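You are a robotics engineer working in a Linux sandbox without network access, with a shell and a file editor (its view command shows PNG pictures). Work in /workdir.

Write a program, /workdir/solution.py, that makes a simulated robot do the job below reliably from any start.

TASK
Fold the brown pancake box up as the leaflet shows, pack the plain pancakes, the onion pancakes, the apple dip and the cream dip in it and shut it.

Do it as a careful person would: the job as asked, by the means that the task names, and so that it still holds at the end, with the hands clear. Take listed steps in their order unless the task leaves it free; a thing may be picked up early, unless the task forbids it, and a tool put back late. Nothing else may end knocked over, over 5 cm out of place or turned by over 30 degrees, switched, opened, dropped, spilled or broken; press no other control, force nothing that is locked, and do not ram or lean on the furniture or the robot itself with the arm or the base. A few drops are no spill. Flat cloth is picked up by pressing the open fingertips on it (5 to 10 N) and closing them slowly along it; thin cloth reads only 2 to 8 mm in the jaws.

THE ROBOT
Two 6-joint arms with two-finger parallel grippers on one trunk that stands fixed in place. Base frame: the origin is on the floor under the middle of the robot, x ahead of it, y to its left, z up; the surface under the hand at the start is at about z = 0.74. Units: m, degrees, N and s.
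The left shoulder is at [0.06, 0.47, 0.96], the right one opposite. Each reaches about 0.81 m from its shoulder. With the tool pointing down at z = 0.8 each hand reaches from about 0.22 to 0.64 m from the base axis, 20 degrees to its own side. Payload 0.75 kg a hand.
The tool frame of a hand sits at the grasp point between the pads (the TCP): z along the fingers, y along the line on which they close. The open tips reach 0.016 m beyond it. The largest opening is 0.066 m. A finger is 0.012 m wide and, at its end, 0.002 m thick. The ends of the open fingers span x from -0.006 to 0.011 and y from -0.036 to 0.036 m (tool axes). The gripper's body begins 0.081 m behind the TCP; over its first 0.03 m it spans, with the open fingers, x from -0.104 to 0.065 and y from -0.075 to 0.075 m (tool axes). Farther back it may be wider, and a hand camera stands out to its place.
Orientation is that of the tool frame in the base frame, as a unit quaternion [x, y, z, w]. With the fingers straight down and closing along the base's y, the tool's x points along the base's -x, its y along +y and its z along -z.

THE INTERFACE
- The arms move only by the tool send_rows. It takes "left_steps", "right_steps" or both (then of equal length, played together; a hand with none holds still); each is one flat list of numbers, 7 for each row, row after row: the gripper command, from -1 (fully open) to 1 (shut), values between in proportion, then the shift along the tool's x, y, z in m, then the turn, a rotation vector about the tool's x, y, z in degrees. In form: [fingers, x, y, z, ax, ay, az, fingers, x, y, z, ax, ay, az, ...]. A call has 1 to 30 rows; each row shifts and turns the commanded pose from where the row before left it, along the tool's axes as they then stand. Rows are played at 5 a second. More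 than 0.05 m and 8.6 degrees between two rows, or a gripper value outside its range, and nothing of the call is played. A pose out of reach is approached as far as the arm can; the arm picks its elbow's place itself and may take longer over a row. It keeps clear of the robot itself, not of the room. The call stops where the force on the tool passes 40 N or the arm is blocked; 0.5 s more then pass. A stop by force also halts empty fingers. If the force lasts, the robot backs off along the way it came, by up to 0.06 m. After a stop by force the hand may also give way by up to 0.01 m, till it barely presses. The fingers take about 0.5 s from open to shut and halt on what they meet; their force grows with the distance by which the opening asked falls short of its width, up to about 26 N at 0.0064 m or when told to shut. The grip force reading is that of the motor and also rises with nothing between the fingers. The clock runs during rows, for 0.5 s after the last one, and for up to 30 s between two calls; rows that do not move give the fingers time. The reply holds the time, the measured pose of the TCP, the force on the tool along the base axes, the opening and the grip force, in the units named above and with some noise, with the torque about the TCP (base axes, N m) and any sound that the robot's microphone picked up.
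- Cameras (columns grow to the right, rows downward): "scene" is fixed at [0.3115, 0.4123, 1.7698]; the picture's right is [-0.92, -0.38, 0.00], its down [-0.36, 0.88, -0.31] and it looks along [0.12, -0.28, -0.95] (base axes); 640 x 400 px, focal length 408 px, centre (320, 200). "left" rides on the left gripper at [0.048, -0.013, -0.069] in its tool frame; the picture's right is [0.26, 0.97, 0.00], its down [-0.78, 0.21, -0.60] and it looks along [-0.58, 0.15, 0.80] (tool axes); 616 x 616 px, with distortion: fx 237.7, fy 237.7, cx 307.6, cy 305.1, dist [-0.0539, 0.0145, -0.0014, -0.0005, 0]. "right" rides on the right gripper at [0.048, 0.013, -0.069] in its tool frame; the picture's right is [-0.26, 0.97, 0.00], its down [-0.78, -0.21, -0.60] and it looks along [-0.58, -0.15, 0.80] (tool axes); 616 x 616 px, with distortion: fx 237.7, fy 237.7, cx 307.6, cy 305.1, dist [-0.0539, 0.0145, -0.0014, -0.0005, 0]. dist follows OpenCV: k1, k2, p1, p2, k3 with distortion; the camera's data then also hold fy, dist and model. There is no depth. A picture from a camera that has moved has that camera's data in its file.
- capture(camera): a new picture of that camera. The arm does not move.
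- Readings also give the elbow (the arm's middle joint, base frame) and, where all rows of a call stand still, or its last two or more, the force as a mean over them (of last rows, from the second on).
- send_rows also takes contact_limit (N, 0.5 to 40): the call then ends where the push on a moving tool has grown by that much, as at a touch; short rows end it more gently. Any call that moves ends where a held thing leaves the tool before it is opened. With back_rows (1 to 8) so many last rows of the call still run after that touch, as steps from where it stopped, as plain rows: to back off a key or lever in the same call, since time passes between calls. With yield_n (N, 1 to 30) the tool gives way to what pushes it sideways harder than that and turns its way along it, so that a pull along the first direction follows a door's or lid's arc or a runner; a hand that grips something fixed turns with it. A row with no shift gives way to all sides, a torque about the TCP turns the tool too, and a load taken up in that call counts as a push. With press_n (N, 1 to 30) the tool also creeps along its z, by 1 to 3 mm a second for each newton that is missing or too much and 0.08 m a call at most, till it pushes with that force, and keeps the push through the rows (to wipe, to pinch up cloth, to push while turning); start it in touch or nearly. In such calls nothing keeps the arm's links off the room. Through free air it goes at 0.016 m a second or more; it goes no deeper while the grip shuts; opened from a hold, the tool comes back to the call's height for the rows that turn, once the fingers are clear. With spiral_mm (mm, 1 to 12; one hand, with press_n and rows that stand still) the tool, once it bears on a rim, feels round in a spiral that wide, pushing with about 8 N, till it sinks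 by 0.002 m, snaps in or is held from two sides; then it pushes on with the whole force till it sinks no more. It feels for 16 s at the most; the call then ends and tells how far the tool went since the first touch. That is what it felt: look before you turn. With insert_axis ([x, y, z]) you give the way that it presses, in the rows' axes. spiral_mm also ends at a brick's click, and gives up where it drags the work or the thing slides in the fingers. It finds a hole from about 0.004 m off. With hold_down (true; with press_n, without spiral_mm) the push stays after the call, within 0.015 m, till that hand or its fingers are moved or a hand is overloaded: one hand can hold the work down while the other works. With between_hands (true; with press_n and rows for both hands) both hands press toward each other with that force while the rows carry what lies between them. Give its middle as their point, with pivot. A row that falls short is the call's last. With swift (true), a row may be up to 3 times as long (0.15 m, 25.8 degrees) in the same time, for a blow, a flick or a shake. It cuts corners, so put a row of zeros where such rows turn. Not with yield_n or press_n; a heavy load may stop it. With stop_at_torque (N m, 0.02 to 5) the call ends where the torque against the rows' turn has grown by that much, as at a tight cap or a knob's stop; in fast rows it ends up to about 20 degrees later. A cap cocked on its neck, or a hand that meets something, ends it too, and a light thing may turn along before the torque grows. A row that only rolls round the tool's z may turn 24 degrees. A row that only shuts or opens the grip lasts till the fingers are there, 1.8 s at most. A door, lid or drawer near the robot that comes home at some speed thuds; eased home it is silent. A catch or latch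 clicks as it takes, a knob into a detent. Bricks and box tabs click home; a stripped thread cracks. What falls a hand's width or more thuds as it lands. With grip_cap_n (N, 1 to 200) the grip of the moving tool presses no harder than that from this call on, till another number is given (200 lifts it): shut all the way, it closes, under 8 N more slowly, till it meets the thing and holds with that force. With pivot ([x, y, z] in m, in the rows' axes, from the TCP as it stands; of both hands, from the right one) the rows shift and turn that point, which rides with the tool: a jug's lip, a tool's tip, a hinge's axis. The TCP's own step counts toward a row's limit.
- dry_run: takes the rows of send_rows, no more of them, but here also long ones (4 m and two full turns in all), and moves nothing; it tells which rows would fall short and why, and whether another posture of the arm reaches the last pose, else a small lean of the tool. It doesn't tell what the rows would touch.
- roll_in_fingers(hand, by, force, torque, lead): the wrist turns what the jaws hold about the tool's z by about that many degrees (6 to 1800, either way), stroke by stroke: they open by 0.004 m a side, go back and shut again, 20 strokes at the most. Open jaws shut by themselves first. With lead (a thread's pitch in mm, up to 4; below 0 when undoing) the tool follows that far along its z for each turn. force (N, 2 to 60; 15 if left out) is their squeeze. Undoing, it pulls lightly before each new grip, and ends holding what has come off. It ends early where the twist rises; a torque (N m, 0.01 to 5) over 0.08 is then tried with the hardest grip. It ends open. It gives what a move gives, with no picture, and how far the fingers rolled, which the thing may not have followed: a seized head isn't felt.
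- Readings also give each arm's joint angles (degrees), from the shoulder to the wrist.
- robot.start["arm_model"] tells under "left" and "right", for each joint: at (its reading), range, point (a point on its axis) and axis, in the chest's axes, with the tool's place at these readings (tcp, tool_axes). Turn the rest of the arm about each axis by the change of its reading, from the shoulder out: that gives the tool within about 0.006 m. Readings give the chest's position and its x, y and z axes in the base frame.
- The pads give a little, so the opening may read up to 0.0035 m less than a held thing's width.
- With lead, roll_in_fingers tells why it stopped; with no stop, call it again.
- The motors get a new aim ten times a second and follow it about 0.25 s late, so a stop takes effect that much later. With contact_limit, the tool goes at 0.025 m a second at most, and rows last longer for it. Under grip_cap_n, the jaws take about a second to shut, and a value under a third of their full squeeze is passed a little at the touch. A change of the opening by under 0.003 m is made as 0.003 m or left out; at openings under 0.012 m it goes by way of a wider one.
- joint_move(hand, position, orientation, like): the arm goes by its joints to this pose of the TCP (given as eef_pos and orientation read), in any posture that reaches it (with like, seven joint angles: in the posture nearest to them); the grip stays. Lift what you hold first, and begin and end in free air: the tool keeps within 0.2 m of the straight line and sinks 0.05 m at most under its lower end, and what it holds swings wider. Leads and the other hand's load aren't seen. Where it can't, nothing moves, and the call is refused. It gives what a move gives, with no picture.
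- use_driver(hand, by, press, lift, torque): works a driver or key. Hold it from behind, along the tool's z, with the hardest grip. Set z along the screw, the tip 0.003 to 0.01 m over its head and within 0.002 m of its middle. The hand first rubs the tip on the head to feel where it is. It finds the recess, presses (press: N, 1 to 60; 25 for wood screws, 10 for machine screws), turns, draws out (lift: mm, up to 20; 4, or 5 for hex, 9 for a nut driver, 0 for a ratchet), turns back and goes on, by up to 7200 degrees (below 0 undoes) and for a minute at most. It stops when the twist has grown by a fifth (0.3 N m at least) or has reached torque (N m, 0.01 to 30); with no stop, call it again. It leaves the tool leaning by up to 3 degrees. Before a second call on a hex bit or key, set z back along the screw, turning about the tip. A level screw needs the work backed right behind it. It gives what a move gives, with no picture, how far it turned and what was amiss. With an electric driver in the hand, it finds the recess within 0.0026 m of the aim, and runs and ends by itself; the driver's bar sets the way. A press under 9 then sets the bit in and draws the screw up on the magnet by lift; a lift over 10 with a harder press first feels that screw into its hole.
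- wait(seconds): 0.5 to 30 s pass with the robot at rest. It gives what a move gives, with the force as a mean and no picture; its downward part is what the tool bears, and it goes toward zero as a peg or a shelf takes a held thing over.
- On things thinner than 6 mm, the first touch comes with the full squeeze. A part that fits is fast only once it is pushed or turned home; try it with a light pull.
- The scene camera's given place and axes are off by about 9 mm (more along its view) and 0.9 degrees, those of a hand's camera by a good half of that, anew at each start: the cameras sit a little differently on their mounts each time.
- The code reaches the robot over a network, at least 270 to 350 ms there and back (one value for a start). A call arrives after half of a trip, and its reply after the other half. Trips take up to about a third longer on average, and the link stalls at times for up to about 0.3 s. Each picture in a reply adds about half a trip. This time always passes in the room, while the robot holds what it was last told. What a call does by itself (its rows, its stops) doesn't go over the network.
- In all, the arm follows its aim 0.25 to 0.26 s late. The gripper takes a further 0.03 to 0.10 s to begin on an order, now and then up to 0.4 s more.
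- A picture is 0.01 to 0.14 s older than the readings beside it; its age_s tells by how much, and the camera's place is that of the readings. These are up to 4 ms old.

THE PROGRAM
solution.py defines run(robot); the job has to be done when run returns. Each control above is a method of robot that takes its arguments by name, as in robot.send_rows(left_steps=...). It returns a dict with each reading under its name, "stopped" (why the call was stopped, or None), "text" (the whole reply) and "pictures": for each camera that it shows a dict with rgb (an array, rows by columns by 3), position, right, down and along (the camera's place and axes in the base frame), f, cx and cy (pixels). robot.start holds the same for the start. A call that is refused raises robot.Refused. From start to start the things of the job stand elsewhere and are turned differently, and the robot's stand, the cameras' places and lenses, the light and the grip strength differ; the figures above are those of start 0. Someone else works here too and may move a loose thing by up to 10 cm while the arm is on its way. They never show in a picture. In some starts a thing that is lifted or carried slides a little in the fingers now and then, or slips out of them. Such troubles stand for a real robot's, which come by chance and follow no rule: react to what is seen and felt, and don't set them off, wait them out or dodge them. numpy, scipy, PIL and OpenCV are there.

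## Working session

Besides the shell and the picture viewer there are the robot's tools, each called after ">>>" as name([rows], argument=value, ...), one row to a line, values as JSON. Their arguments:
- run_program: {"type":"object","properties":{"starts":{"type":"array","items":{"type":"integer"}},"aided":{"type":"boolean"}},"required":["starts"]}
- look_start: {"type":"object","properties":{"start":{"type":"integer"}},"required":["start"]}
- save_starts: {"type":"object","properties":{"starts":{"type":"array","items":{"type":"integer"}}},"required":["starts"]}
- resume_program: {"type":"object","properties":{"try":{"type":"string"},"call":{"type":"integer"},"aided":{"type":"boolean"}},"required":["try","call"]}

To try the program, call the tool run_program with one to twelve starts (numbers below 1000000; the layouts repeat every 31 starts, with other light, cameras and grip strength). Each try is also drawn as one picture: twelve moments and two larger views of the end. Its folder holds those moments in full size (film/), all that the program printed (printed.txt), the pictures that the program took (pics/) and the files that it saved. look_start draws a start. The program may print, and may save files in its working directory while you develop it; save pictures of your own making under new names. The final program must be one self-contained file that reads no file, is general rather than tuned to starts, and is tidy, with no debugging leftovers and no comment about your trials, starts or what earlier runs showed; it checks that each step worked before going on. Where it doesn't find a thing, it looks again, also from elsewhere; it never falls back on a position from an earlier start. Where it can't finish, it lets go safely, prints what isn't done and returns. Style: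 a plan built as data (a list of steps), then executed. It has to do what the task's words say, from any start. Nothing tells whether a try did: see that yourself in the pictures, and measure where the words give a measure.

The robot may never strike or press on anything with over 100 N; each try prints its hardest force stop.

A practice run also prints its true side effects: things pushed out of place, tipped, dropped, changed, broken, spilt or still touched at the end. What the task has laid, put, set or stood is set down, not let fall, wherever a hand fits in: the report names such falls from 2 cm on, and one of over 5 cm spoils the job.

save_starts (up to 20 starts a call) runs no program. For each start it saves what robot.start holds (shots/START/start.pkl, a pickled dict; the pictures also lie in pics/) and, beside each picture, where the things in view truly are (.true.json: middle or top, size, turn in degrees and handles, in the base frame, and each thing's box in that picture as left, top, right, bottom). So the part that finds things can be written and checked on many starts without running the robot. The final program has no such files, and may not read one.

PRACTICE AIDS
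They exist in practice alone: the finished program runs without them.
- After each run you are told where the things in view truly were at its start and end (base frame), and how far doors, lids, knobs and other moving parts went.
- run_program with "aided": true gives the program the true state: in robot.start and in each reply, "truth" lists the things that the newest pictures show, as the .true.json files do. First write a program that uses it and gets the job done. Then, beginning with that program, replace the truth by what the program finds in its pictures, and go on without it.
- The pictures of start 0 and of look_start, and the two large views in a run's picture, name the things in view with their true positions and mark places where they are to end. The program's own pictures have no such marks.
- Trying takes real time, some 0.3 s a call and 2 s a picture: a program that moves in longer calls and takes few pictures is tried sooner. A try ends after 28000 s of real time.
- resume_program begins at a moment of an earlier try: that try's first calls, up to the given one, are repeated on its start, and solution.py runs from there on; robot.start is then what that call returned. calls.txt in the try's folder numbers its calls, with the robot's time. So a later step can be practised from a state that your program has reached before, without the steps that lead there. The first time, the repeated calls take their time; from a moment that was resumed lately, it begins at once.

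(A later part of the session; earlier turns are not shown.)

```bash
cd /workdir && ls -la . src dev ex runs && wc -l src/* dev/*
```

```text
.:
total 96
drwxr-xr-x 10 agent agent  4096 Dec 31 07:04 .
drwxr-xr-x 22 root  root   4096 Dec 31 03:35 ..
drwxr-xr-x  2 agent agent  4096 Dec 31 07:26 __pycache__
drwxr-xr-x  3 agent agent  4096 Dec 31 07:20 dev
drwxr-xr-x  2 agent agent  4096 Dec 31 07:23 ex
-rwxr-xr-x  1 agent agent   614 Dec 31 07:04 mk.py
drwxr-xr-x  2 agent agent  4096 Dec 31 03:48 pics
drwxr-xr-x 27 agent agent  4096 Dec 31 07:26 runs
drwxr-xr-x 22 agent agent  4096 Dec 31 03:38 shots
-rw-r--r--  1 agent agent 45246 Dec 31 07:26 solution.py
drwxr-xr-x  2 agent agent  4096 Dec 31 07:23 src
drwxr-xr-x  3 agent agent  4096 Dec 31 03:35 start0

dev:
total 60
drwxr-xr-x  3 agent agent 4096 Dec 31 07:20 .
drwxr-xr-x 10 agent agent 4096 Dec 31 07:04 ..
-rw-r--r--  1 agent agent  978 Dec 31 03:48 cam.py
-rw-r--r--  1 agent agent  649 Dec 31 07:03 design.py
-rw-r--r--  1 agent agent 2958 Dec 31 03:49 flat.py
-rw-r--r--  1 agent agent 3012 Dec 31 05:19 geom.py
-rw-r--r--  1 agent agent 3365 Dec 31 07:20 harness.py
-rw-r--r--  1 agent agent  738 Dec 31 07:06 load.py
-rw-r--r--  1 agent agent 5244 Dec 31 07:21 mock.py
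-rw-r--r--  1 agent agent  596 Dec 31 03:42 mont.py
drwxr-xr-x  2 agent agent 4096 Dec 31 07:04 old
-rw-r--r--  1 agent agent  958 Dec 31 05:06 rect.py
-rw-r--r--  1 agent agent   62 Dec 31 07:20 stubs.py
-rw-r--r--  1 agent agent  620 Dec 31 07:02 t_blank.py

ex:
total 28
drwxr-xr-x  2 agent agent 4096 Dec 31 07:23 .
drwxr-xr-x 10 agent agent 4096 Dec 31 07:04 ..
-rw-r--r--  1 agent agent 2009 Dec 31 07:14 a.py
-rw-r--r--  1 agent agent  460 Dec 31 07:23 b.py
-rw-r--r--  1 agent agent   45 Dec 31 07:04 cal.py
-rw-r--r--  1 agent agent 1490 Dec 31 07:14 lib.py
-rw-r--r--  1 agent agent  921 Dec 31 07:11 slide.py

runs:
total 108
drwxr-xr-x 27 agent agent 4096 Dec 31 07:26 .
drwxr-xr-x 10 agent agent 4096 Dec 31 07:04 ..
drwxr-xr-x  4 agent agent 4096 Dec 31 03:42 002_start2
drwxr-xr-x  4 agent agent 4096 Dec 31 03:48 003_start13
drwxr-xr-x  4 agent agent 4096 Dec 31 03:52 004_start13
drwxr-xr-x  4 agent agent 4096 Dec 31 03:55 005_start13
drwxr-xr-x  4 agent agent 4096 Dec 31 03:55 005_start19
drwxr-xr-x  4 agent agent 4096 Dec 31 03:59 006_start13
drwxr-xr-x  4 agent agent 4096 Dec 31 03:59 007_start13
drwxr-xr-x  4 agent agent 4096 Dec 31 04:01 008_start13
drwxr-xr-x  4 agent agent 4096 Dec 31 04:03 009_start13
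drwxr-xr-x  4 agent agent 4096 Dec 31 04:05 010_start13
drwxr-xr-x  4 agent agent 4096 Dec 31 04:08 011_start13
drwxr-xr-x  4 agent agent 4096 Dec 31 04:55 012_start13
drwxr-xr-x  4 agent agent 4096 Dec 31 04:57 013_start13
drwxr-xr-x  4 agent agent 4096 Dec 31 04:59 014_start13
drwxr-xr-x  4 agent agent 4096 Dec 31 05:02 015_start13
drwxr-xr-x  4 agent agent 4096 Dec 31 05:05 016_start13
drwxr-xr-x  4 agent agent 4096 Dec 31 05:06 017_start13
drwxr-xr-x  4 agent agent 4096 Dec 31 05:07 018_start13
drwxr-xr-x  4 agent agent 4096 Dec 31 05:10 019_start13
drwxr-xr-x  4 agent agent 4096 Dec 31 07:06 020_start13
drwxr-xr-x  4 agent agent 4096 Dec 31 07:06 020_start9
drwxr-xr-x  4 agent agent 4096 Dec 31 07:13 021_start13
drwxr-xr-x  4 agent agent 4096 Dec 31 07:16 022_start13
drwxr-xr-x  4 agent agent 4096 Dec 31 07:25 023_start13
drwxr-xr-x  4 agent agent 4096 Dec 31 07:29 024_start13

src:
total 56
drwxr-xr-x  2 agent agent  4096 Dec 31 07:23 .
drwxr-xr-x 10 agent agent  4096 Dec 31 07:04 ..
-rw-r--r--  1 agent agent  1921 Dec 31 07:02 a_base.py
-rw-r--r--  1 agent agent 11149 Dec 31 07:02 b_arm.py
-rw-r--r--  1 agent agent  4814 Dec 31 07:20 c_box.py
-rw-r--r--  1 agent agent  8445 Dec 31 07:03 d_see.py
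-rw-r--r--  1 agent agent  2579 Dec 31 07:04 e_job.py
-rw-r--r--  1 agent agent  7760 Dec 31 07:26 f_fold.py
     78 src/a_base.py
    234 src/b_arm.py
    104 src/c_box.py
    168 src/d_see.py
     51 src/e_job.py
    167 src/f_fold.py
     16 dev/cam.py
     11 dev/design.py
     51 dev/flat.py
     48 dev/geom.py
     55 dev/harness.py
     14 dev/load.py
     90 dev/mock.py
     11 dev/mont.py
      0 dev/old
     13 dev/rect.py
      2 dev/stubs.py
      8 dev/t_blank.py
   1121 totalwc: dev/old: Is a directory
```

```bash
cd /workdir && cat src/a_base.py src/b_arm.py src/c_box.py
```

```text
import copy

import cv2
import numpy as np
from scipy.ndimage import map_coordinates
from scipy.optimize import least_squares
from scipy.spatial.transform import Rotation

MM = 0.001
TABLE = 0.740
UP = np.array([0.0, 0.0, 1.0])
HANDS = ("left", "right")


class Trouble(Exception):
    """A step could not be done."""


# ---------------------------------------------------------------- geometry

def unit(v):
    v = np.asarray(v, float)
    return v / np.linalg.norm(v)


def cos(degrees):
    return np.cos(np.radians(degrees))


def sin(degrees):
    return np.sin(np.radians(degrees))


def turn(axis, degrees):
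    x, y, z = unit(axis)
    k = np.array([[0, -z, y], [z, 0, -x], [-y, x, 0]])
    return np.eye(3) + sin(degrees) * k + (1 - cos(degrees)) * k @ k


def rotvec(R):
    return Rotation.from_matrix(R).as_rotvec(degrees=True)


def from_rotvec(v):
    return Rotation.from_rotvec(v, degrees=True).as_matrix()


def orthonormal(M):
    u, _, v = np.linalg.svd(M)
    return u @ v


def frame(z, y):
    """Tool axes with the fingers along z, closing as nearly as possible along y."""
    z = unit(z)
    y = unit(np.asarray(y, float) - z * np.dot(y, z))
    return np.column_stack([np.cross(y, z), y, z])


def heading(azimuth, dip=0.0):
    return np.array([cos(azimuth) * cos(dip), sin(azimuth) * cos(dip), -sin(dip)])


def pointing(azimuth, dip, roll=0.0, lean=0.0):
    """Tool axes for fingers pointing this way. Unrolled, they close in the upright plane, the +y finger on top;
    lean swings them about the line on which they close."""
    return frame(heading(azimuth, dip), heading(azimuth, dip - 90)) @ turn([0, 1, 0], lean) @ turn(UP, roll)


def sweep(first, last, step):
    """Values from first to last, both included, no more than step apart."""
    return np.linspace(first, last, int(np.ceil(abs(last - first) / step)) + 1)


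def ramp(x, xs, ys):
    return float(np.interp(x, xs, ys))


# ---------------------------------------------------------------- the arms

MOVING_JOINTS = [0, 1, 3, 4, 5, 6]
JOINT_GIVE = np.array([0.7, 0.21, 0.15, 1.0, 0.35, 0.8])  # degrees per N m
FULL_GAP = 66.0
TIP = np.array([2.5, 0.0, 16.0]) * MM


def fingertip(side, gap):
    """The end of the +y (1) or -y (-1) finger's pad, in tool axes."""
    return TIP + [0, side * gap / 2 * MM, 0]


class Pose:
    """A wanted state of a hand: its point 'at' (tool axes) lies at 'place'; gap in mm, push in N."""

    def __init__(self, place, axes, gap, at=TIP, push=(0, 0, 0)):
        self.place, self.axes, self.gap = np.array(place, float), axes, gap
        self.at, self.push = np.array(at, float), np.array(push, float)

    @property
    def tcp(self):
        return self.place - self.axes @ self.at

    def but(self, shift=0.0, **changes):
        values = {**vars(self), **changes}
        values["place"] = values["place"] + shift
        return Pose(**values)

    def swung(self, centre, R):
        return self.but(place=centre + R @ (self.place - centre), axes=R @ self.axes)

    def backed(self, mm):
        return self.but(shift=-self.axes[:, 2] * mm * MM, push=(0, 0, 0))

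    def toward(self, other, step, degrees=6.0):
        """Poses on the straight way to another, this one left out."""
        start = self.tcp + self.axes @ other.at
        swing = rotvec(other.axes @ self.axes.T)
        n = max(1, int(np.ceil(max(np.linalg.norm(other.place - start) / (step * MM), np.linalg.norm(swing) / degrees,
                                   np.linalg.norm(other.push - self.push) / 5) - 1e-6)))
        return [Pose(start + (other.place - start) * k, from_rotvec(swing * k) @ self.axes,
                     self.gap + (other.gap - self.gap) * k, other.at, self.push + (other.push - self.push) * k)
                for k in np.arange(1, n + 1) / n]


class Chain:
    """Kinematics of one arm."""

    def __init__(self, model, chest):
        self.at = np.array(model["at"])[MOVING_JOINTS]
        self.points = np.array(model["point"])[MOVING_JOINTS] + chest
        self.axes = np.array([unit(a) for a in np.array(model["axis"])[MOVING_JOINTS]])
        self.limits = np.array(model["range"])[MOVING_JOINTS]
        self.tcp = np.array(model["tcp"]) + chest
        self.tool = orthonormal(np.array(model["tool_axes"]).T)

    def corrected(self, offsets, shift):
        """The same arm with its joints truly so many degrees beyond their readings and its foot shifted."""
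        other = copy.copy(self)
        other.at, other.points, other.tcp = self.at - offsets, self.points + shift, self.tcp + shift
        return other

    def links(self, q):
        """The TCP's place and axes, and each joint's place and axis."""
        R, t = np.eye(3), np.zeros(3)
        points, axes = np.zeros((6, 3)), np.zeros((6, 3))
        for i in range(6):
            points[i], axes[i] = R @ self.points[i] + t, R @ self.axes[i]
            R = R @ turn(self.axes[i], q[i] - self.at[i])
            t = points[i] - R @ self.points[i]
        return R @ self.tcp + t, R @ self.tool, points, axes

    def pose(self, q):
        return self.links(q)[:2]

    def solve(self, p, R, q):
        """Joint angles for a pose, starting from q, and by how much they miss it."""
        q = np.array(q, float)
        for _ in range(40):
            here, axes_now, points, axes = self.links(q)
            miss = np.r_[p - here, 0.2 * np.radians(rotvec(R @ axes_now.T))]
            if np.linalg.norm(miss) < 1e-5:
                break
            J = np.hstack([np.cross(axes, here - points), 0.2 * axes]).T
            step = np.degrees(np.linalg.solve(J.T @ J + 1e-6 * np.eye(6), J.T @ miss))
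            q = np.clip(q + step * min(1, 20 / np.abs(step).max()), *self.limits.T)
        return q, np.linalg.norm(miss)

    def posture(self, p, R, bend=1):
        """Joint angles for a pose with the wrist bent down (1) or up (-1), and by how much they miss it."""
        wrist = p + R @ self.tool.T @ (self.points[4] - self.tcp)
        q = np.array([0.0, 10, 90, 0, 0, 0])
        for _ in range(30):
            _, flat, points, axes = self.links(q)
            J = np.cross(axes[:3], points[4] - points[:3]).T
            step = np.degrees(np.linalg.solve(J.T @ J + 1e-5 * np.eye(3), J.T @ (wrist - points[4])))
            if np.abs(step).max() < 0.05:
                break
            q[:3] = np.clip(q[:3] + step * min(1, 25 / np.abs(step).max()), *self.limits[:3].T)
        basis = orthonormal(np.column_stack([axes[3], axes[4], np.cross(axes[3], axes[4])]))
        a, b, c = Rotation.from_matrix(basis.T @ R @ flat.T @ basis).as_euler("XYX", degrees=True)
        if bend < 0:
            a, b, c = a + 180, -b, c + 180
        q[3:] = (np.array([a, b, c * np.sign(axes[5] @ axes[3])]) + 180) % 360 - 180
        return self.solve(p, R, np.clip(q, *self.limits.T))

    def give(self, q, force):
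        """By how much the joints' aims have to lead for the fingertips to push with this force."""
        p, R, points, axes = self.links(q)
        return (np.cross(p + R @ TIP - points, force) * axes).sum(1) * JOINT_GIVE

    def play(self, q):
        """Where each joint's aim has to lie for it to stand at q: middle and half width of its friction band."""
        p, R, points, axes = self.links(q)
        load = np.zeros(6)
        masses = [(6, p + R @ [-0.01, 0, -0.11], 0.9), (4, points[3], 0.7), (2, (points[1] + 2 * points[2]) / 3, 0.8)]
        for n, place, kg in masses:
            load[:n] += (np.cross(place - points[:n], -9.81 * kg * UP) * axes[:n]).sum(1)
        sag = np.array([0, -0.166, 0.109, 0, 0.024, 0]) + np.array([0, -0.119, -0.152, -0.436, -0.182, 0]) * load
        band = np.array([0.147, 0.141, 0.28, 0.14, 0.19, 0.13]) + np.array([0, 0.075, 0, 0, 0, 0]) * np.abs(load)
        return sag, band


class Arm:
    """One arm: moves through wanted true poses, allowing for joint offsets, sag and friction."""

    def __init__(self, robot, name):
        self.robot, self.name = robot, name
        self.told = self.chain = Chain(robot.start["arm_model"][name], np.array(robot.start["chest position"]))
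        self.read(robot.start)
        self.settle(FULL_GAP)
        (p, R), (place, axes) = self.read_pose, camera_pose(robot.start["pictures"][name])
        self.told_mount = self.mount = (R.T @ (place - p), R.T @ axes)

    def read(self, reply):
        n = self.name
        self.text = reply["text"]
        self.read_pose = (np.array(reply[n + "_eef_pos"]), Rotation.from_quat(reply[n + "_orientation"]).as_matrix())
        self.q = self.told.solve(*self.read_pose, np.array(reply[n + "_joint angles"])[MOVING_JOINTS])[0]
        self.force = np.array(reply[n + "_force"])
        self.opening = reply[n + "_opening"] / MM

    def settle(self, gap, aim=None):
        """Take the arm's present place as its goal."""
        self.aim = aim or self.read_pose
        self.q_goal, self.drift, self.lead = self.q.copy(), np.zeros(6), np.zeros(6)
        self.goal = Pose(*self.pose, gap, at=np.zeros(3))

    @property
    def pose(self):
        return self.chain.pose(self.q)

    def point(self, at=TIP):
        p, R = self.pose
        return p + R @ at

    @property
    def miss(self):
        """From the goal to where the hand has got to."""
        return self.point(self.goal.at) - self.goal.place

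    def look(self):
        picture = self.robot.capture(camera=self.name)["pictures"][self.name]
        place, axes = camera_pose(picture)
        R = axes @ self.told_mount[1].T
        view = View(picture, self.told.solve(place - R @ self.told_mount[0], R, self.q)[0])
        return view.carried(self.chain, self.mount)

    def reached(self, pose, solution):
        if solution[1] > 0.002:
            raise Trouble(f"the {self.name} arm does not reach {np.round(pose.place, 3)}")
        return solution[0]

    def joints(self, pose, near):
        return self.reached(pose, self.chain.solve(pose.tcp, pose.axes, near))

    def row(self, pose, q):
        lead = self.told.give(q, pose.push)
        self.drift = np.clip(self.drift + (q + lead - self.q_goal - self.lead) / 0.12, -1, 1)
        sag, band = self.told.play(q)
        p, R = self.told.pose(q + lead + sag + band * self.drift)
        old_p, old_R = self.aim
        self.aim, self.q_goal, self.lead, self.goal = (p, R), q, lead, pose
        return [np.clip(1 - 2 * pose.gap / FULL_GAP, -1, 1), *(old_R.T @ (p - old_p)), *rotvec(old_R.T @ R)]

    def play(self, track, **options):
        """Play pairs of a pose and its joint angles, a row each."""
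        for i in range(0, len(track), 30):
            steps = [float(x) for pose, q in track[i:i + 30] for x in self.row(pose, q)]
            reply = self.robot.send_rows(**{self.name + "_steps": steps}, **options)
            self.read(reply)
            if reply["stopped"] or "out of reach" in reply["text"]:
                self.settle(self.goal.gap)
                raise Trouble(f"the {self.name} arm was held up: {reply['stopped'] or 'out of reach'}")

    def move(self, *poses, step=20.0, rest=0, **options):
        """Go through poses on straight lines, by step mm a row at most."""
        track = [(self.goal, self.q_goal)]
        for key in poses:
            for pose in track[-1][0].toward(key, step):
                last, q = track[-1]
                parts = np.abs(self.joints(pose, q) - q).max() / 12
                for part in last.toward(pose, step, 6.0 / parts) if parts > 1 else [pose]:
                    track.append((part, self.joints(part, track[-1][1])))
        self.play(track[1:] + track[-1:] * rest, **options)

    def travel(self, *poses, bend=1, rest=0):
        """Go through poses in free air, joint by joint."""
        track = [(self.goal, self.q_goal)]
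        for key in poses:
            start = track[-1][1]
            way = self.reached(key, self.chain.posture(key.tcp, key.axes, bend)) - start
            places, turns = zip(*(self.chain.pose(start + way * k) for k in np.linspace(0, 1, 13)))
            pace = max(max(np.linalg.norm(a - b) / 0.04 for a, b in zip(places, places[1:])),
                       max(np.linalg.norm(rotvec(a @ b.T)) / 7 for a, b in zip(turns, turns[1:])))
            n = int(np.ceil(max(12 * pace, np.abs(way).max() / 14, 1)))
            for k in np.arange(1, n) / n:
                track.append((Pose(*self.chain.pose(start + way * k), key.gap, np.zeros(3)), start + way * k))
            track.append((key, start + way))
        self.play(track[1:] + track[-1:] * rest)

    def grip(self, gap, rows=3, cap=200):
        self.play([(self.goal.but(gap=gap), self.q_goal)] * rows, grip_cap_n=cap)

    def anchor(self, pose):
        """Go to a pose by the robot's own joint move, after which its aim is known exactly."""
        q = self.reached(pose, self.chain.posture(pose.tcp, pose.axes))
        p, R = self.told.pose(q)
        self.read(self.robot.joint_move(hand=self.name, position=list(p), like=list(np.insert(q, 2, 0)),
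                                        orientation=list(Rotation.from_matrix(R).as_quat())))
        self.settle(self.goal.gap, (p, R))


# ---------------------------------------------------------------- the box

# Box axes: x along the long side, y toward the lid, z up; mm, from the middle of the floor, on the table.
CARD = 3.0
WALL_CREASE, EAR_CREASE, SIDE_CREASE, RIM_CREASE, INNER_CREASE = 69.0, 100.0, 103.3, 166.3, 173.2
LID_CREASE, WING_CREASE, TUCK_CREASE = 131.7, 92.5, 266.3
WALL_EDGE, EAR_EDGE, INNER_EDGE, WING_EDGE, TUCK_EDGE = 131.0, 165.2, 235.0, 146.8, 324.0
SIDES = {"left": -1, "right": 1}


def both_sides(half):
    return half + [(-x, y) for x, y in reversed(half)]


def blank_panels():
    """Each panel's parent, the way from its crease to its far edge, its crease's distance and its flat outline."""
    panels = {
        "floor": (None, None, 0, both_sides([(SIDE_CREASE, -69), (SIDE_CREASE, 69)])),
        "front wall": ("floor", (0, -1), WALL_CREASE,
                       both_sides([(2, -121), (8, -124.5), (11, -131), (100, -131), (100, -69)])),
        "back wall": ("floor", (0, 1), WALL_CREASE, both_sides([(100, 69), (100, LID_CREASE)])),
        "lid": ("back wall", (0, 1), LID_CREASE, both_sides([(92.5, LID_CREASE), (92.5, TUCK_CREASE)])),
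        "tuck": ("lid", (0, 1), TUCK_CREASE,
                 both_sides([(88.3, TUCK_CREASE), (88.3, 304), (83.5, 315.5), (75, 322), (65, TUCK_EDGE)])),
    }
    ear = [(100, 71), (162, 71), (165.2, 75), (165.2, 114), (140.5, 126.6), (100, 129.7)]
    inner = [(173.2, 66), (235, 63), (235, 50), (237.7, 47), (237.7, 25), (235, 22)]
    wing = [(92.5, 133), (99, 134.8), (111, 141), (122, 150.5), (134, 167), (146.8, 190), (146.8, 241.3), (92.5, 260.5)]
    for side, s in SIDES.items():
        for name, parent, crease, outline in [
            ("front ear", "front wall", EAR_CREASE, [(x, -y) for x, y in ear]),
            ("back ear", "back wall", EAR_CREASE, ear),
            ("outer", "floor", SIDE_CREASE, [(103.3, -69), (166.3, -69), (166.3, 69), (103.3, 69)]),
            ("rim", side + " outer", RIM_CREASE, [(166.3, -66), (173.2, -66), (173.2, 66), (166.3, 66)]),
            ("inner", side + " rim", INNER_CREASE, inner + [(x, -y) for x, y in reversed(inner)]),
            ("wing", "lid", WING_CREASE, wing),
        ]:
            panels[f"{side} {name}"] = (parent, (s, 0), crease, [(s * x, y) for x, y in outline])
    return panels


PANELS = blank_panels()


class Box:
    """Where the box stands and how far each panel is folded."""

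    def __init__(self, x, y, yaw, folds=None):
        self.x, self.y, self.yaw = x, y, yaw
        self.folds = dict(folds or dict.fromkeys(PANELS, 0.0))

    def but(self, folds=(), **changes):
        return Box(**{**vars(self), **changes, "folds": {**self.folds, **dict(folds)}})

    @property
    def axes(self):
        return turn(UP, self.yaw)

    def at(self, x, y, z=0.0):
        return np.array([self.x, self.y, TABLE]) + self.axes @ [x, y, z] * MM

    def shifted(self, x, y):
        return self.but(x=self.at(x, y)[0], y=self.at(x, y)[1])

    def local(self, point):
        return (np.asarray(point) - self.at(0, 0)) @ self.axes / MM

    def pointing(self, *angles, **more):
        return self.axes @ pointing(*angles, **more)

    def placing(self, name):
        """The turn and shift that take a panel's flat coordinates, in m, to the base frame."""
        parent, outward, crease, _ = PANELS[name]
        if parent is None:
            return self.axes, self.at(0, 0)
        R, t = self.placing(parent)
        hinge = np.array([*np.multiply(outward, crease), CARD / 2]) * MM
        fold = turn(np.cross([*outward, 0], UP), self.folds[name])
        return R @ fold, t + R @ (hinge - fold @ hinge)

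    def on(self, name, x, y, z=CARD / 2):
        R, t = self.placing(name)
        return R @ [x, y, z] * MM + t

    def carry(self, name, pose):
        """A pose given in a panel's flat coordinates, as it lies with the panel folded."""
        R, t = self.placing(name)
        return pose.but(place=R @ pose.place + t, axes=R @ pose.axes)

    def toward(self, other, step=8.0, degrees=4.0):
        """States on the way to another, this one left out."""
        angles = [other.yaw - self.yaw] + [other.folds[name] - self.folds[name] for name in PANELS]
        n = max(1, int(np.ceil(max(np.hypot(other.x - self.x, other.y - self.y) / (step * MM),
                                   np.abs(angles).max() / degrees))))
        return [Box(self.x + (other.x - self.x) * k, self.y + (other.y - self.y) * k, self.yaw + angles[0] * k,
                    {name: self.folds[name] + angle * k for name, angle in zip(PANELS, angles[1:])})
                for k in np.arange(1, n + 1) / n]

    def outline(self, name, z=CARD / 2):
        R, t = self.placing(name)
        flat = np.array(PANELS[name][3], float)
        return np.c_[flat, np.full(len(flat), z)] * MM @ R.T + t
```

```bash
cd /workdir && cat src/d_see.py src/e_job.py src/f_fold.py
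```

```text
# ---------------------------------------------------------------- seeing

def camera_pose(picture):
    axes = orthonormal(np.column_stack([picture["right"], picture["down"], picture["along"]]))
    return np.array(picture["position"], float), axes


class View:
    """A picture with its camera; q holds the joint angles of the arm that carries it."""

    def __init__(self, picture, q=None):
        self.q = q
        self.place, self.axes = camera_pose(picture)
        self.focal = np.array([picture["f"], picture.get("fy", picture["f"])])
        self.centre = np.array([picture["cx"], picture["cy"]])
        self.lens = np.array(picture.get("dist", np.zeros(5)), float)
        self.rgb = cv2.GaussianBlur(picture["rgb"].astype(np.float32), (0, 0), 0.7)
        self.light = self.rgb.mean(2)
        self.redness = (self.rgb[..., 0] - self.rgb[..., 1]) / (3 * self.light + 10)

    def carried(self, chain, mount):
        p, R = chain.pose(self.q)
        self.place, self.axes = p + R @ mount[0], R @ mount[1]
        return self

    def project(self, points):
        local = (np.asarray(points) - self.place) @ self.axes
        x, y = np.moveaxis(local[..., :2] / np.maximum(local[..., 2:], 1e-3), -1, 0)
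        k1, k2, p1, p2, k3 = self.lens
        r2 = np.minimum(x * x + y * y, 4.0)
        radial = 1 + r2 * (k1 + r2 * (k2 + r2 * k3))
        u, v = x * radial + 2 * p1 * x * y + p2 * (r2 + 2 * x * x), y * radial + p1 * (r2 + 2 * y * y) + 2 * p2 * x * y
        return np.clip(np.stack([u, v], -1) * self.focal + self.centre, -1e5, 1e5)

    def sample(self, image, pixels, outside=np.nan):
        return map_coordinates(image, [pixels[..., 1], pixels[..., 0]], order=1, cval=outside)


def edge_samples(name, spacing=5.0):
    """Points along a panel's outline, with the outward normal at each (flat coordinates, mm)."""
    corners = np.array(PANELS[name][3], float)
    following = np.roll(corners, -1, 0)
    sense = np.sign((corners[:, 0] * following[:, 1] - corners[:, 1] * following[:, 0]).sum())
    points, normals = [], []
    for a, b in zip(corners, following):
        n = int(np.linalg.norm(b - a) / spacing)
        for k in range(n):
            points.append([*(a + (b - a) * (k + 0.5) / n), CARD / 2])
            normals.append([*(sense * unit(b - a)[::-1] * [1, -1]), 0])
    return np.array(points), np.array(normals)


SAMPLES = {name: edge_samples(name) for name in PANELS}


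def silhouette(view, box):
    """The box's outline as it should show: panel names, flat points (m), pixels and outward directions."""
    covered = np.zeros(view.light.shape, np.uint8)
    found = []
    for name, (points, normals) in SAMPLES.items():
        R, t = box.placing(name)
        world = points * MM @ R.T + t
        ahead = (world - view.place) @ view.axes[:, 2] > 0.02
        if not ahead.any():
            continue
        points, normals, world = points[ahead], normals[ahead], world[ahead]
        pixels = view.project(world)
        cv2.fillPoly(covered, [np.round(pixels).astype(np.int32)], 1)
        along = view.project(world + np.cross(UP, normals) * MM @ R.T) - pixels
        out = along[:, ::-1] * [1, -1] / (np.linalg.norm(along, axis=1, keepdims=True) + 1e-9)
        out *= np.sign(((view.project(world + normals * MM @ R.T) - pixels) * out).sum(1))[:, None]
        face = np.sign(((view.project(world + R[:, 2] * MM) - pixels) * out).sum(1))
        flat = (points + np.outer(face, UP) * CARD / 2) * MM
        found.append((np.full(len(flat), name), flat, view.project(flat @ R.T + t), out))
    names, flat, pixels, out = (np.concatenate(part) for part in zip(*found))
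    free = np.all([view.sample(covered, pixels + out * d, 1) == 0 for d in (2.5, 6)], 0)
    return names[free], flat[free], pixels[free], out[free]


class Edges:
    """Where brown card gives way to the green table, near the outline that a box should have."""

    def __init__(self, view, box, reach):
        names, flat, pixels, out = silhouette(view, box)
        offsets = np.arange(-reach - 4, reach + 4.1, 0.5)
        lines = pixels[:, None] + out[:, None] * offsets[:, None]
        red, light = view.sample(view.redness, lines), view.sample(view.light, lines, 0)
        inner, outer = (red[:, :-16] + red[:, 3:-13]) / 2, (red[:, 13:-3] + red[:, 16:]) / 2
        before, after, middle = red[:, 8:-8], red[:, 9:-7], (inner + outer) / 2
        lit = np.minimum(light[:, :-16], light[:, 16:]) > 45
        step = lit & (inner - outer > 0.06) & (inner - outer < 0.19) & (before > middle) & (after <= middle)
        distance = np.where(step, offsets[8:-8] + 0.5 * (before - middle) / np.where(step, before - after, 1), np.inf)
        nearest = distance[np.arange(len(distance)), np.abs(distance).argmin(1)] if len(distance) else np.zeros(0)
        hit = np.isfinite(nearest)
        self.view, self.expected = view, names
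        self.names, self.flat, self.out = names[hit], flat[hit], out[hit]
        self.pixels = pixels[hit] + self.out * nearest[hit, None]
        self.groups = {name: self.names == name for name in set(self.names)}

    def misfit(self, box):
        world = np.zeros_like(self.flat)
        for name, group in self.groups.items():
            R, t = box.placing(name)
            world[group] = self.flat[group] @ R.T + t
        return ((self.view.project(world) - self.pixels) * self.out).sum(1)


def fit_outline(views, model, spread, reaches):
    """Fit values, each about as large as its spread, for which model(values) gives the box that the views show."""
    spread = np.array(spread, float)
    x = np.zeros(len(spread))
    for reach in reaches:
        box = model(x * spread)
        edges = [Edges(view, box, reach) for view in views]
        width = max(reach / 6, 0.7)

        def residuals(x):
            box = model(x * spread)
            r = np.concatenate([e.misfit(box) for e in edges]) / width
            return np.r_[0.5 * np.sign(r) * np.sqrt(np.log1p(r * r)), x]

        result = least_squares(residuals, x, method="lm", max_nfev=12 * (len(x) + 1), xtol=1e-3, ftol=1e-4)
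        x = result.x
    box = model(x * spread)
    good = np.concatenate([e.names[np.abs(e.misfit(box)) < 1.5] for e in edges])
    doubt = np.sqrt(np.diag(np.linalg.inv(result.jac.T @ result.jac))) * spread
    return x * spread, doubt, good


def find_blank(view):
    """A rough place of the flat blank, and the share of its outline that shows there."""
    cell, corner, half = 0.004, np.array([-0.25, -0.55]), 90
    grid = np.stack(np.meshgrid(*[np.arange(n) * cell + c for n, c in zip((330, 390), corner)], indexing="ij"), -1)
    pixels = view.project(np.dstack([grid, np.full(grid.shape[:2], TABLE)]))
    red, light = view.sample(view.redness, pixels, 0), view.sample(view.light, pixels, 0)
    work = (np.abs(grid - [0.42, 0.2]) < [0.2, 0.42]).all(2)
    lit = light > 0.6 * np.percentile(light[work], 70)
    level = np.percentile(red[work & lit], 15)
    kind = (lit * np.select([red < level + 0.06, red < level + 0.21], [-1.0, 1.0])).astype(np.float32)
    best = (-np.inf, None)
    for yaw in range(-180, 180, 2):
        shape = np.zeros((2 * half + 1, 2 * half + 1), np.uint8)
        for name in PANELS:
            corners = Box(0, 0, yaw).outline(name)[:, 1::-1] / cell + half
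            cv2.fillPoly(shape, [np.round(corners).astype(np.int32)], 1)
        ring = np.ones((7, 7), np.uint8)
        band = 2.0 * shape - cv2.erode(shape, ring) - cv2.dilate(shape, ring)
        score = cv2.matchTemplate(kind, band.astype(np.float32), cv2.TM_CCORR) / np.abs(band).sum()
        i = np.unravel_index(score.argmax(), score.shape)
        if score[i] > best[0]:
            best = (score[i], Box(*(corner + (np.array(i) + half) * cell), yaw))
    return best[1], best[0]


def calibrate(arm, views, box):
    """Fit the arm's joint offsets, its height and its camera's mount, and the flat blank's place, to pictures."""
    def model(x):
        arm.chain = arm.told.corrected(x[:6], UP * x[6] * MM)
        arm.mount = (arm.told_mount[0] + x[7:10] * MM, from_rotvec(x[10:13]) @ arm.told_mount[1])
        for view in views:
            view.carried(arm.chain, arm.mount)
        return box.but(x=box.x + x[13] * MM, y=box.y + x[14] * MM, yaw=box.yaw + x[15])

    spread = [0.7, 0.7, 0.7, 3, 3, 3, 4, 4, 4, 4, 0.5, 0.5, 0.5, 20, 20, 4]
    x, doubt, good = fit_outline(views, model, spread, (40, 30, 20, 12, 6, 3, 3))
    return model(x), x, doubt, good


# ---------------------------------------------------------------- the job

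REST = {"left": Pose([0.30, 0.56, 0.96], pointing(0, 90, -90), FULL_GAP),
        "right": Pose([0.33, -0.25, 0.99], pointing(0, 90, -90), FULL_GAP)}

# Where each hand looks at the flat blank from: shift (m), height (m), azimuth, dip and roll.
LOOKS = {"left": [(-0.06, 0.0, 0.20, 0, 90, -90), (0.02, -0.10, 0.15, 70, 90, -90), (0.03, 0.0, 0.13, 30, 55, 90),
                  (0.10, 0.08, 0.17, -150, 90, -90), (0.02, 0.14, 0.15, -80, 90, -90), (0.0, 0.05, 0.12, -90, 50, 180),
                  (0.03, 0.0, 0.13, -80, 55, 90), (0.0, 0.04, 0.13, 150, 70, 90)],
         "right": [(0.0, -0.02, 0.20, 90, 90, -90), (0.05, -0.05, 0.16, 135, 90, -90), (0.0, 0.06, 0.22, 20, 55, 135),
                   (-0.04, -0.02, 0.15, 50, 90, -90), (0.05, 0.08, 0.12, 100, 40, 0), (0.0, 0.10, 0.15, 90, 40, 90)]}


class Job:
    def __init__(self, robot):
        self.robot = robot
        self.left, self.right = Arm(robot, "left"), Arm(robot, "right")
        self.box = None

    def scene(self):
        return View(self.robot.capture(camera="scene")["pictures"]["scene"])

    def survey(self, arm, centre):
        """Look at the blank from all sides, to learn the arm's errors and the blank's place as this arm finds it."""
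        poses = [Pose([centre[0] + x, centre[1] + y, TABLE + height], pointing(*angles), FULL_GAP)
                 for x, y, height, *angles in LOOKS[arm.name]]
        arm.anchor(poses[0])
        views = []
        for pose in poses:
            arm.travel(pose, rest=2)
            views.append(arm.look())
        rough, share = find_blank(views[0])
        box, x, doubt, good = calibrate(arm, views, rough)
        print(arm.name, "share", share, "x", x, "\n doubt", doubt, len(good), "box", box.x, box.y, box.yaw)
        arm.settle(FULL_GAP, arm.aim)
        return box

    def find_box(self):
        rough, share = find_blank(View(self.robot.start["pictures"]["scene"]))
        self.box = self.survey(self.left, (np.clip(rough.x, 0.36, 0.42), rough.y))
        self.left.travel(REST["left"])
        seen = self.survey(self.right, (0.36, 0.0))
        twist = self.box.yaw - seen.yaw
        foot = self.right.chain.points[0]
        shift = self.box.at(0, 0) - foot - turn(UP, twist) @ (seen.at(0, 0) - foot)
        self.right.chain = self.right.chain.corrected(np.eye(6)[0] * twist * self.right.chain.axes[0, 2], shift)
        self.right.settle(FULL_GAP, self.right.aim)
        print("twist", twist, "shift", shift * 1e3)
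        self.right.travel(REST["right"])


# ---------------------------------------------------------------- folding

BENCH = Box(0.395, 0.29, -80)  # where the box is worked on
PAD = np.array([2.5, 0.0, 6.0]) * MM


def sprung(angle):
    """Where a crease comes to rest after it has been bent so far."""
    return 0.572 * max(angle - 12.6, 0)


def flat(x, y, z=0.0):
    return np.array([x, y, z]) * MM


class Folder(Job):
    def steer(self, way, **options):
        """Lead the left hand through pairs of the box's state and the hand's pose."""
        self.left.move(*[pose for _, pose in way], **options)
        self.box = way[-1][0]

    def lead(self, panel, grasp, *states, lift=0):
        """Take the box through these states by a panel that the left hand holds."""
        way = [(self.box, None)]
        for state in states:
            way += [(box, box.carry(panel, grasp).but(shift=UP * lift * MM)) for box in way[-1][0].toward(state)]
        self.steer(way[1:])

    def locate(self, *panels, views=None, spread=8):
        """Look where the box stands and how far these panels are folded."""
        old = self.box

        def model(x):
            return old.but({p: old.folds[p] + a for p, a in zip(panels, x[3:])},
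                           x=old.x + x[0] * MM, y=old.y + x[1] * MM, yaw=old.yaw + x[2])

        x, doubt, good = fit_outline(views or [self.left.look()], model, [spread, spread, spread / 2] + [8] * len(panels),
                                     (30, 20, 12, 6, 3))
        self.box = model(x)
        print("locate", x, doubt, len(good), {p: round(self.box.folds[p]) for p in panels})

    def pinch_up(self, panel, edge, azimuth, side, angle=55):
        """Raise a flat flap between one fingertip at its edge and one pressed on its face."""
        arm, inward, gap, shove = self.left, heading(azimuth), 60, 3

        def grasp(depth, height, tilt, push=0):
            axes = turn(np.cross(inward, UP), tilt) @ frame(-UP, inward * side)
            return Pose(flat(*edge, height) + inward * depth * MM, axes, gap, fingertip(-side, gap), -UP * push)

        def pose(*values):
            return self.box.carry("floor", grasp(*values))

        arm.travel(pose(-8, 50, 8))
        arm.move(pose(-8, 3, 8), step=10)
        arm.move(pose(-6, 0, 8), pose(shove, 0, 8), pose(shove, 0, 3), pose(shove, 0, 3, 10), step=2.5, rest=1)
        arm.grip(0, rows=5, cap=5)
        self.box = self.box.shifted(*inward[:2] * shove)
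        say("pinched")
        self.lead(panel, grasp(0, 0, 3, 10).but(gap=0), self.box.but({panel: angle}))
        say("raised")
        arm.play([(arm.goal.but(gap=FULL_GAP, push=-UP * 5), arm.q_goal)] * 3, grip_cap_n=200)
        self.box = self.box.but({panel: sprung(angle)})
        arm.move(arm.goal.backed(20).but(shift=UP * 0.01), arm.goal.backed(20).but(shift=UP * 0.06), step=12)

    def raise_back_wall(self):
        arm, ear = self.left, "left back ear"
        self.spot = flat(-136, 106, CARD / 2)
        grasp = self.ear_grasp
        self.pinch_up(ear, (-EAR_EDGE, 94), 0, -1, 58)
        slant = np.clip(self.box.yaw + 125, 0, 40)
        arm.travel(self.box.but({ear: 42}).carry(ear, grasp(slant, 40)).backed(50).but(shift=UP * 0.04))
        self.locate(ear)
        around = self.box.but({ear: 42}).carry(ear, grasp(slant, 36))
        arm.move(around.backed(50), around, step=10)
        say("around")
        arm.grip(0, rows=4)
        self.box = self.box.but({ear: 41})
        self.locate(ear)
        x, y, z = self.box.local(arm.point(PAD))
        self.spot = flat(-EAR_CREASE - np.hypot(x + EAR_CREASE, z - CARD / 2), y, CARD / 2)
        say(f"gripped {self.spot * 1e3}")
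        far = max(self.box.outline(name)[:, 0].max() for name in PANELS)
        turned = self.box.but({ear: 42}, y=BENCH.y, yaw=BENCH.yaw)
        turned.x = min(BENCH.x, turned.x + far - turned.outline("tuck")[:, 0].max())
        self.lead(ear, grasp(slant), turned, lift=2)
        if slant < 40:
            arm.grip(12)
            arm.move(turned.carry(ear, grasp(40, 12)))
            arm.grip(0)
        say("turned")
        for wall, angle in [(10, 40), (25, 27), (45, 7), (60, 0), (80, 0)]:
            self.lead(ear, grasp(40), turned.but({"back wall": wall, ear: angle}), lift=4)
            say(f"{wall} {angle}")
        self.lead(ear, grasp(40), self.box.but(x=BENCH.x), lift=4)
        mark("upright")
        self.overbend()

    def ear_grasp(self, slant, gap=0):
        return Pose(self.spot, pointing(-slant, 0), gap, PAD)

    def overbend(self):
        arm, ear, grasp = self.left, "left back ear", self.ear_grasp
        self.lead(ear, grasp(40), self.box.but({"back wall": 125}), lift=3)
        say("bent")
        tip = grasp(40).tcp + grasp(40).axes @ TIP - flat(0, 0, CARD / 2)

        def pressing(fold, gap, push):
            box, lag = self.box.but({"back wall": fold}), ramp(fold, [125, 170], [0, 70])
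            axes = turn([1, 0, 0], -lag) @ grasp(ramp(fold, [130, 170], [40, 62])).axes
            return box, box.carry(ear, Pose(tip, axes, gap, fingertip(-1, gap), -UP * push))

        way = [pressing(fold, ramp(fold, [125, 137], [4, 26]), 4) for fold in sweep(125, 170, 3)]
        for part in np.array_split(np.arange(len(way)), 5):
            self.steer([way[i] for i in part])
            say("pushed")
        self.steer([pressing(fold, 26, 0) for fold in sweep(170, 75, 5)])
        self.box = self.box.but({"back wall": 87, ear: 6})
        say("back")
        arm.move(arm.goal.backed(60))
        arm.move(arm.goal.but(shift=self.box.axes @ flat(-30, -120, 60)))
        say("released")

    def hold(self):
        """Press the flat right end of the box down with the right hand."""
        pose = Pose(self.box.at(205, -22, CARD), self.box.pointing(165, 58, 90), 60, TIP - flat(5, 0))
        self.right.travel(pose.backed(60).but(shift=UP * 0.06))
        self.right.move(pose.but(shift=UP * 0.005))
        self.right.move(pose, pose.but(push=-UP * 14), step=2.5, rest=1)
        say("hold", self.right)

    def unhold(self):
        pose = self.right.goal.but(push=(0, 0, 0))
        self.right.move(pose, pose.but(shift=UP * 0.02), step=7)
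        self.right.move(pose.backed(60).but(shift=UP * 0.06))

    def push_over(self, panel, spot, keys, gap=0, at=TIP, step=4):
        """Fold a panel with the fingertips on a spot of its outer face; keys: fold, azimuth, dip, roll."""
        folds, *angles = np.array(keys, float).T
        way = []
        for fold in sweep(folds[0], folds[-1], step):
            box = self.box.but({panel: fold})
            axes = box.pointing(*[np.interp(fold, folds, a) for a in angles])
            way.append((box, Pose(box.on(panel, *spot, 0), axes, gap, at)))
        return way

    def crease_front_wall(self):
        arm, wall = self.left, "front wall"
        way = []
        for fold in sweep(14, 170, 4):
            box = self.box.but({wall: fold})
            gap, dip = ramp(fold, [60, 110], [56, 16]), ramp(fold, [30, 60, 90, 130], [68, 80, 90, 72])
            depth = 8 * (fold < 90)
            pad = fingertip(-1, gap) - flat(0, 0, depth)
            way.append((box, Pose(box.on(wall, 55, -WALL_EDGE + 8 - depth, 0), box.pointing(90, dip), gap, pad)))
        first = way[0][1].but(shift=self.box.axes @ flat(0, -3))
        arm.travel(first.but(shift=UP * 0.1))
        arm.move(first, step=12)
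        say("behind")
        for part in np.array_split(np.arange(len(way)), 5):
            self.steer([way[i] for i in part])
            say("pushed")
        self.steer([w for w in way[::-2] if w[0].folds[wall] > 85])
        self.box = self.box.but({wall: 90})
        arm.move(arm.goal.but(shift=self.box.axes @ flat(0, -4, 0)), arm.goal.but(shift=self.box.axes @ flat(0, -4, 60)))
        say("off")
```

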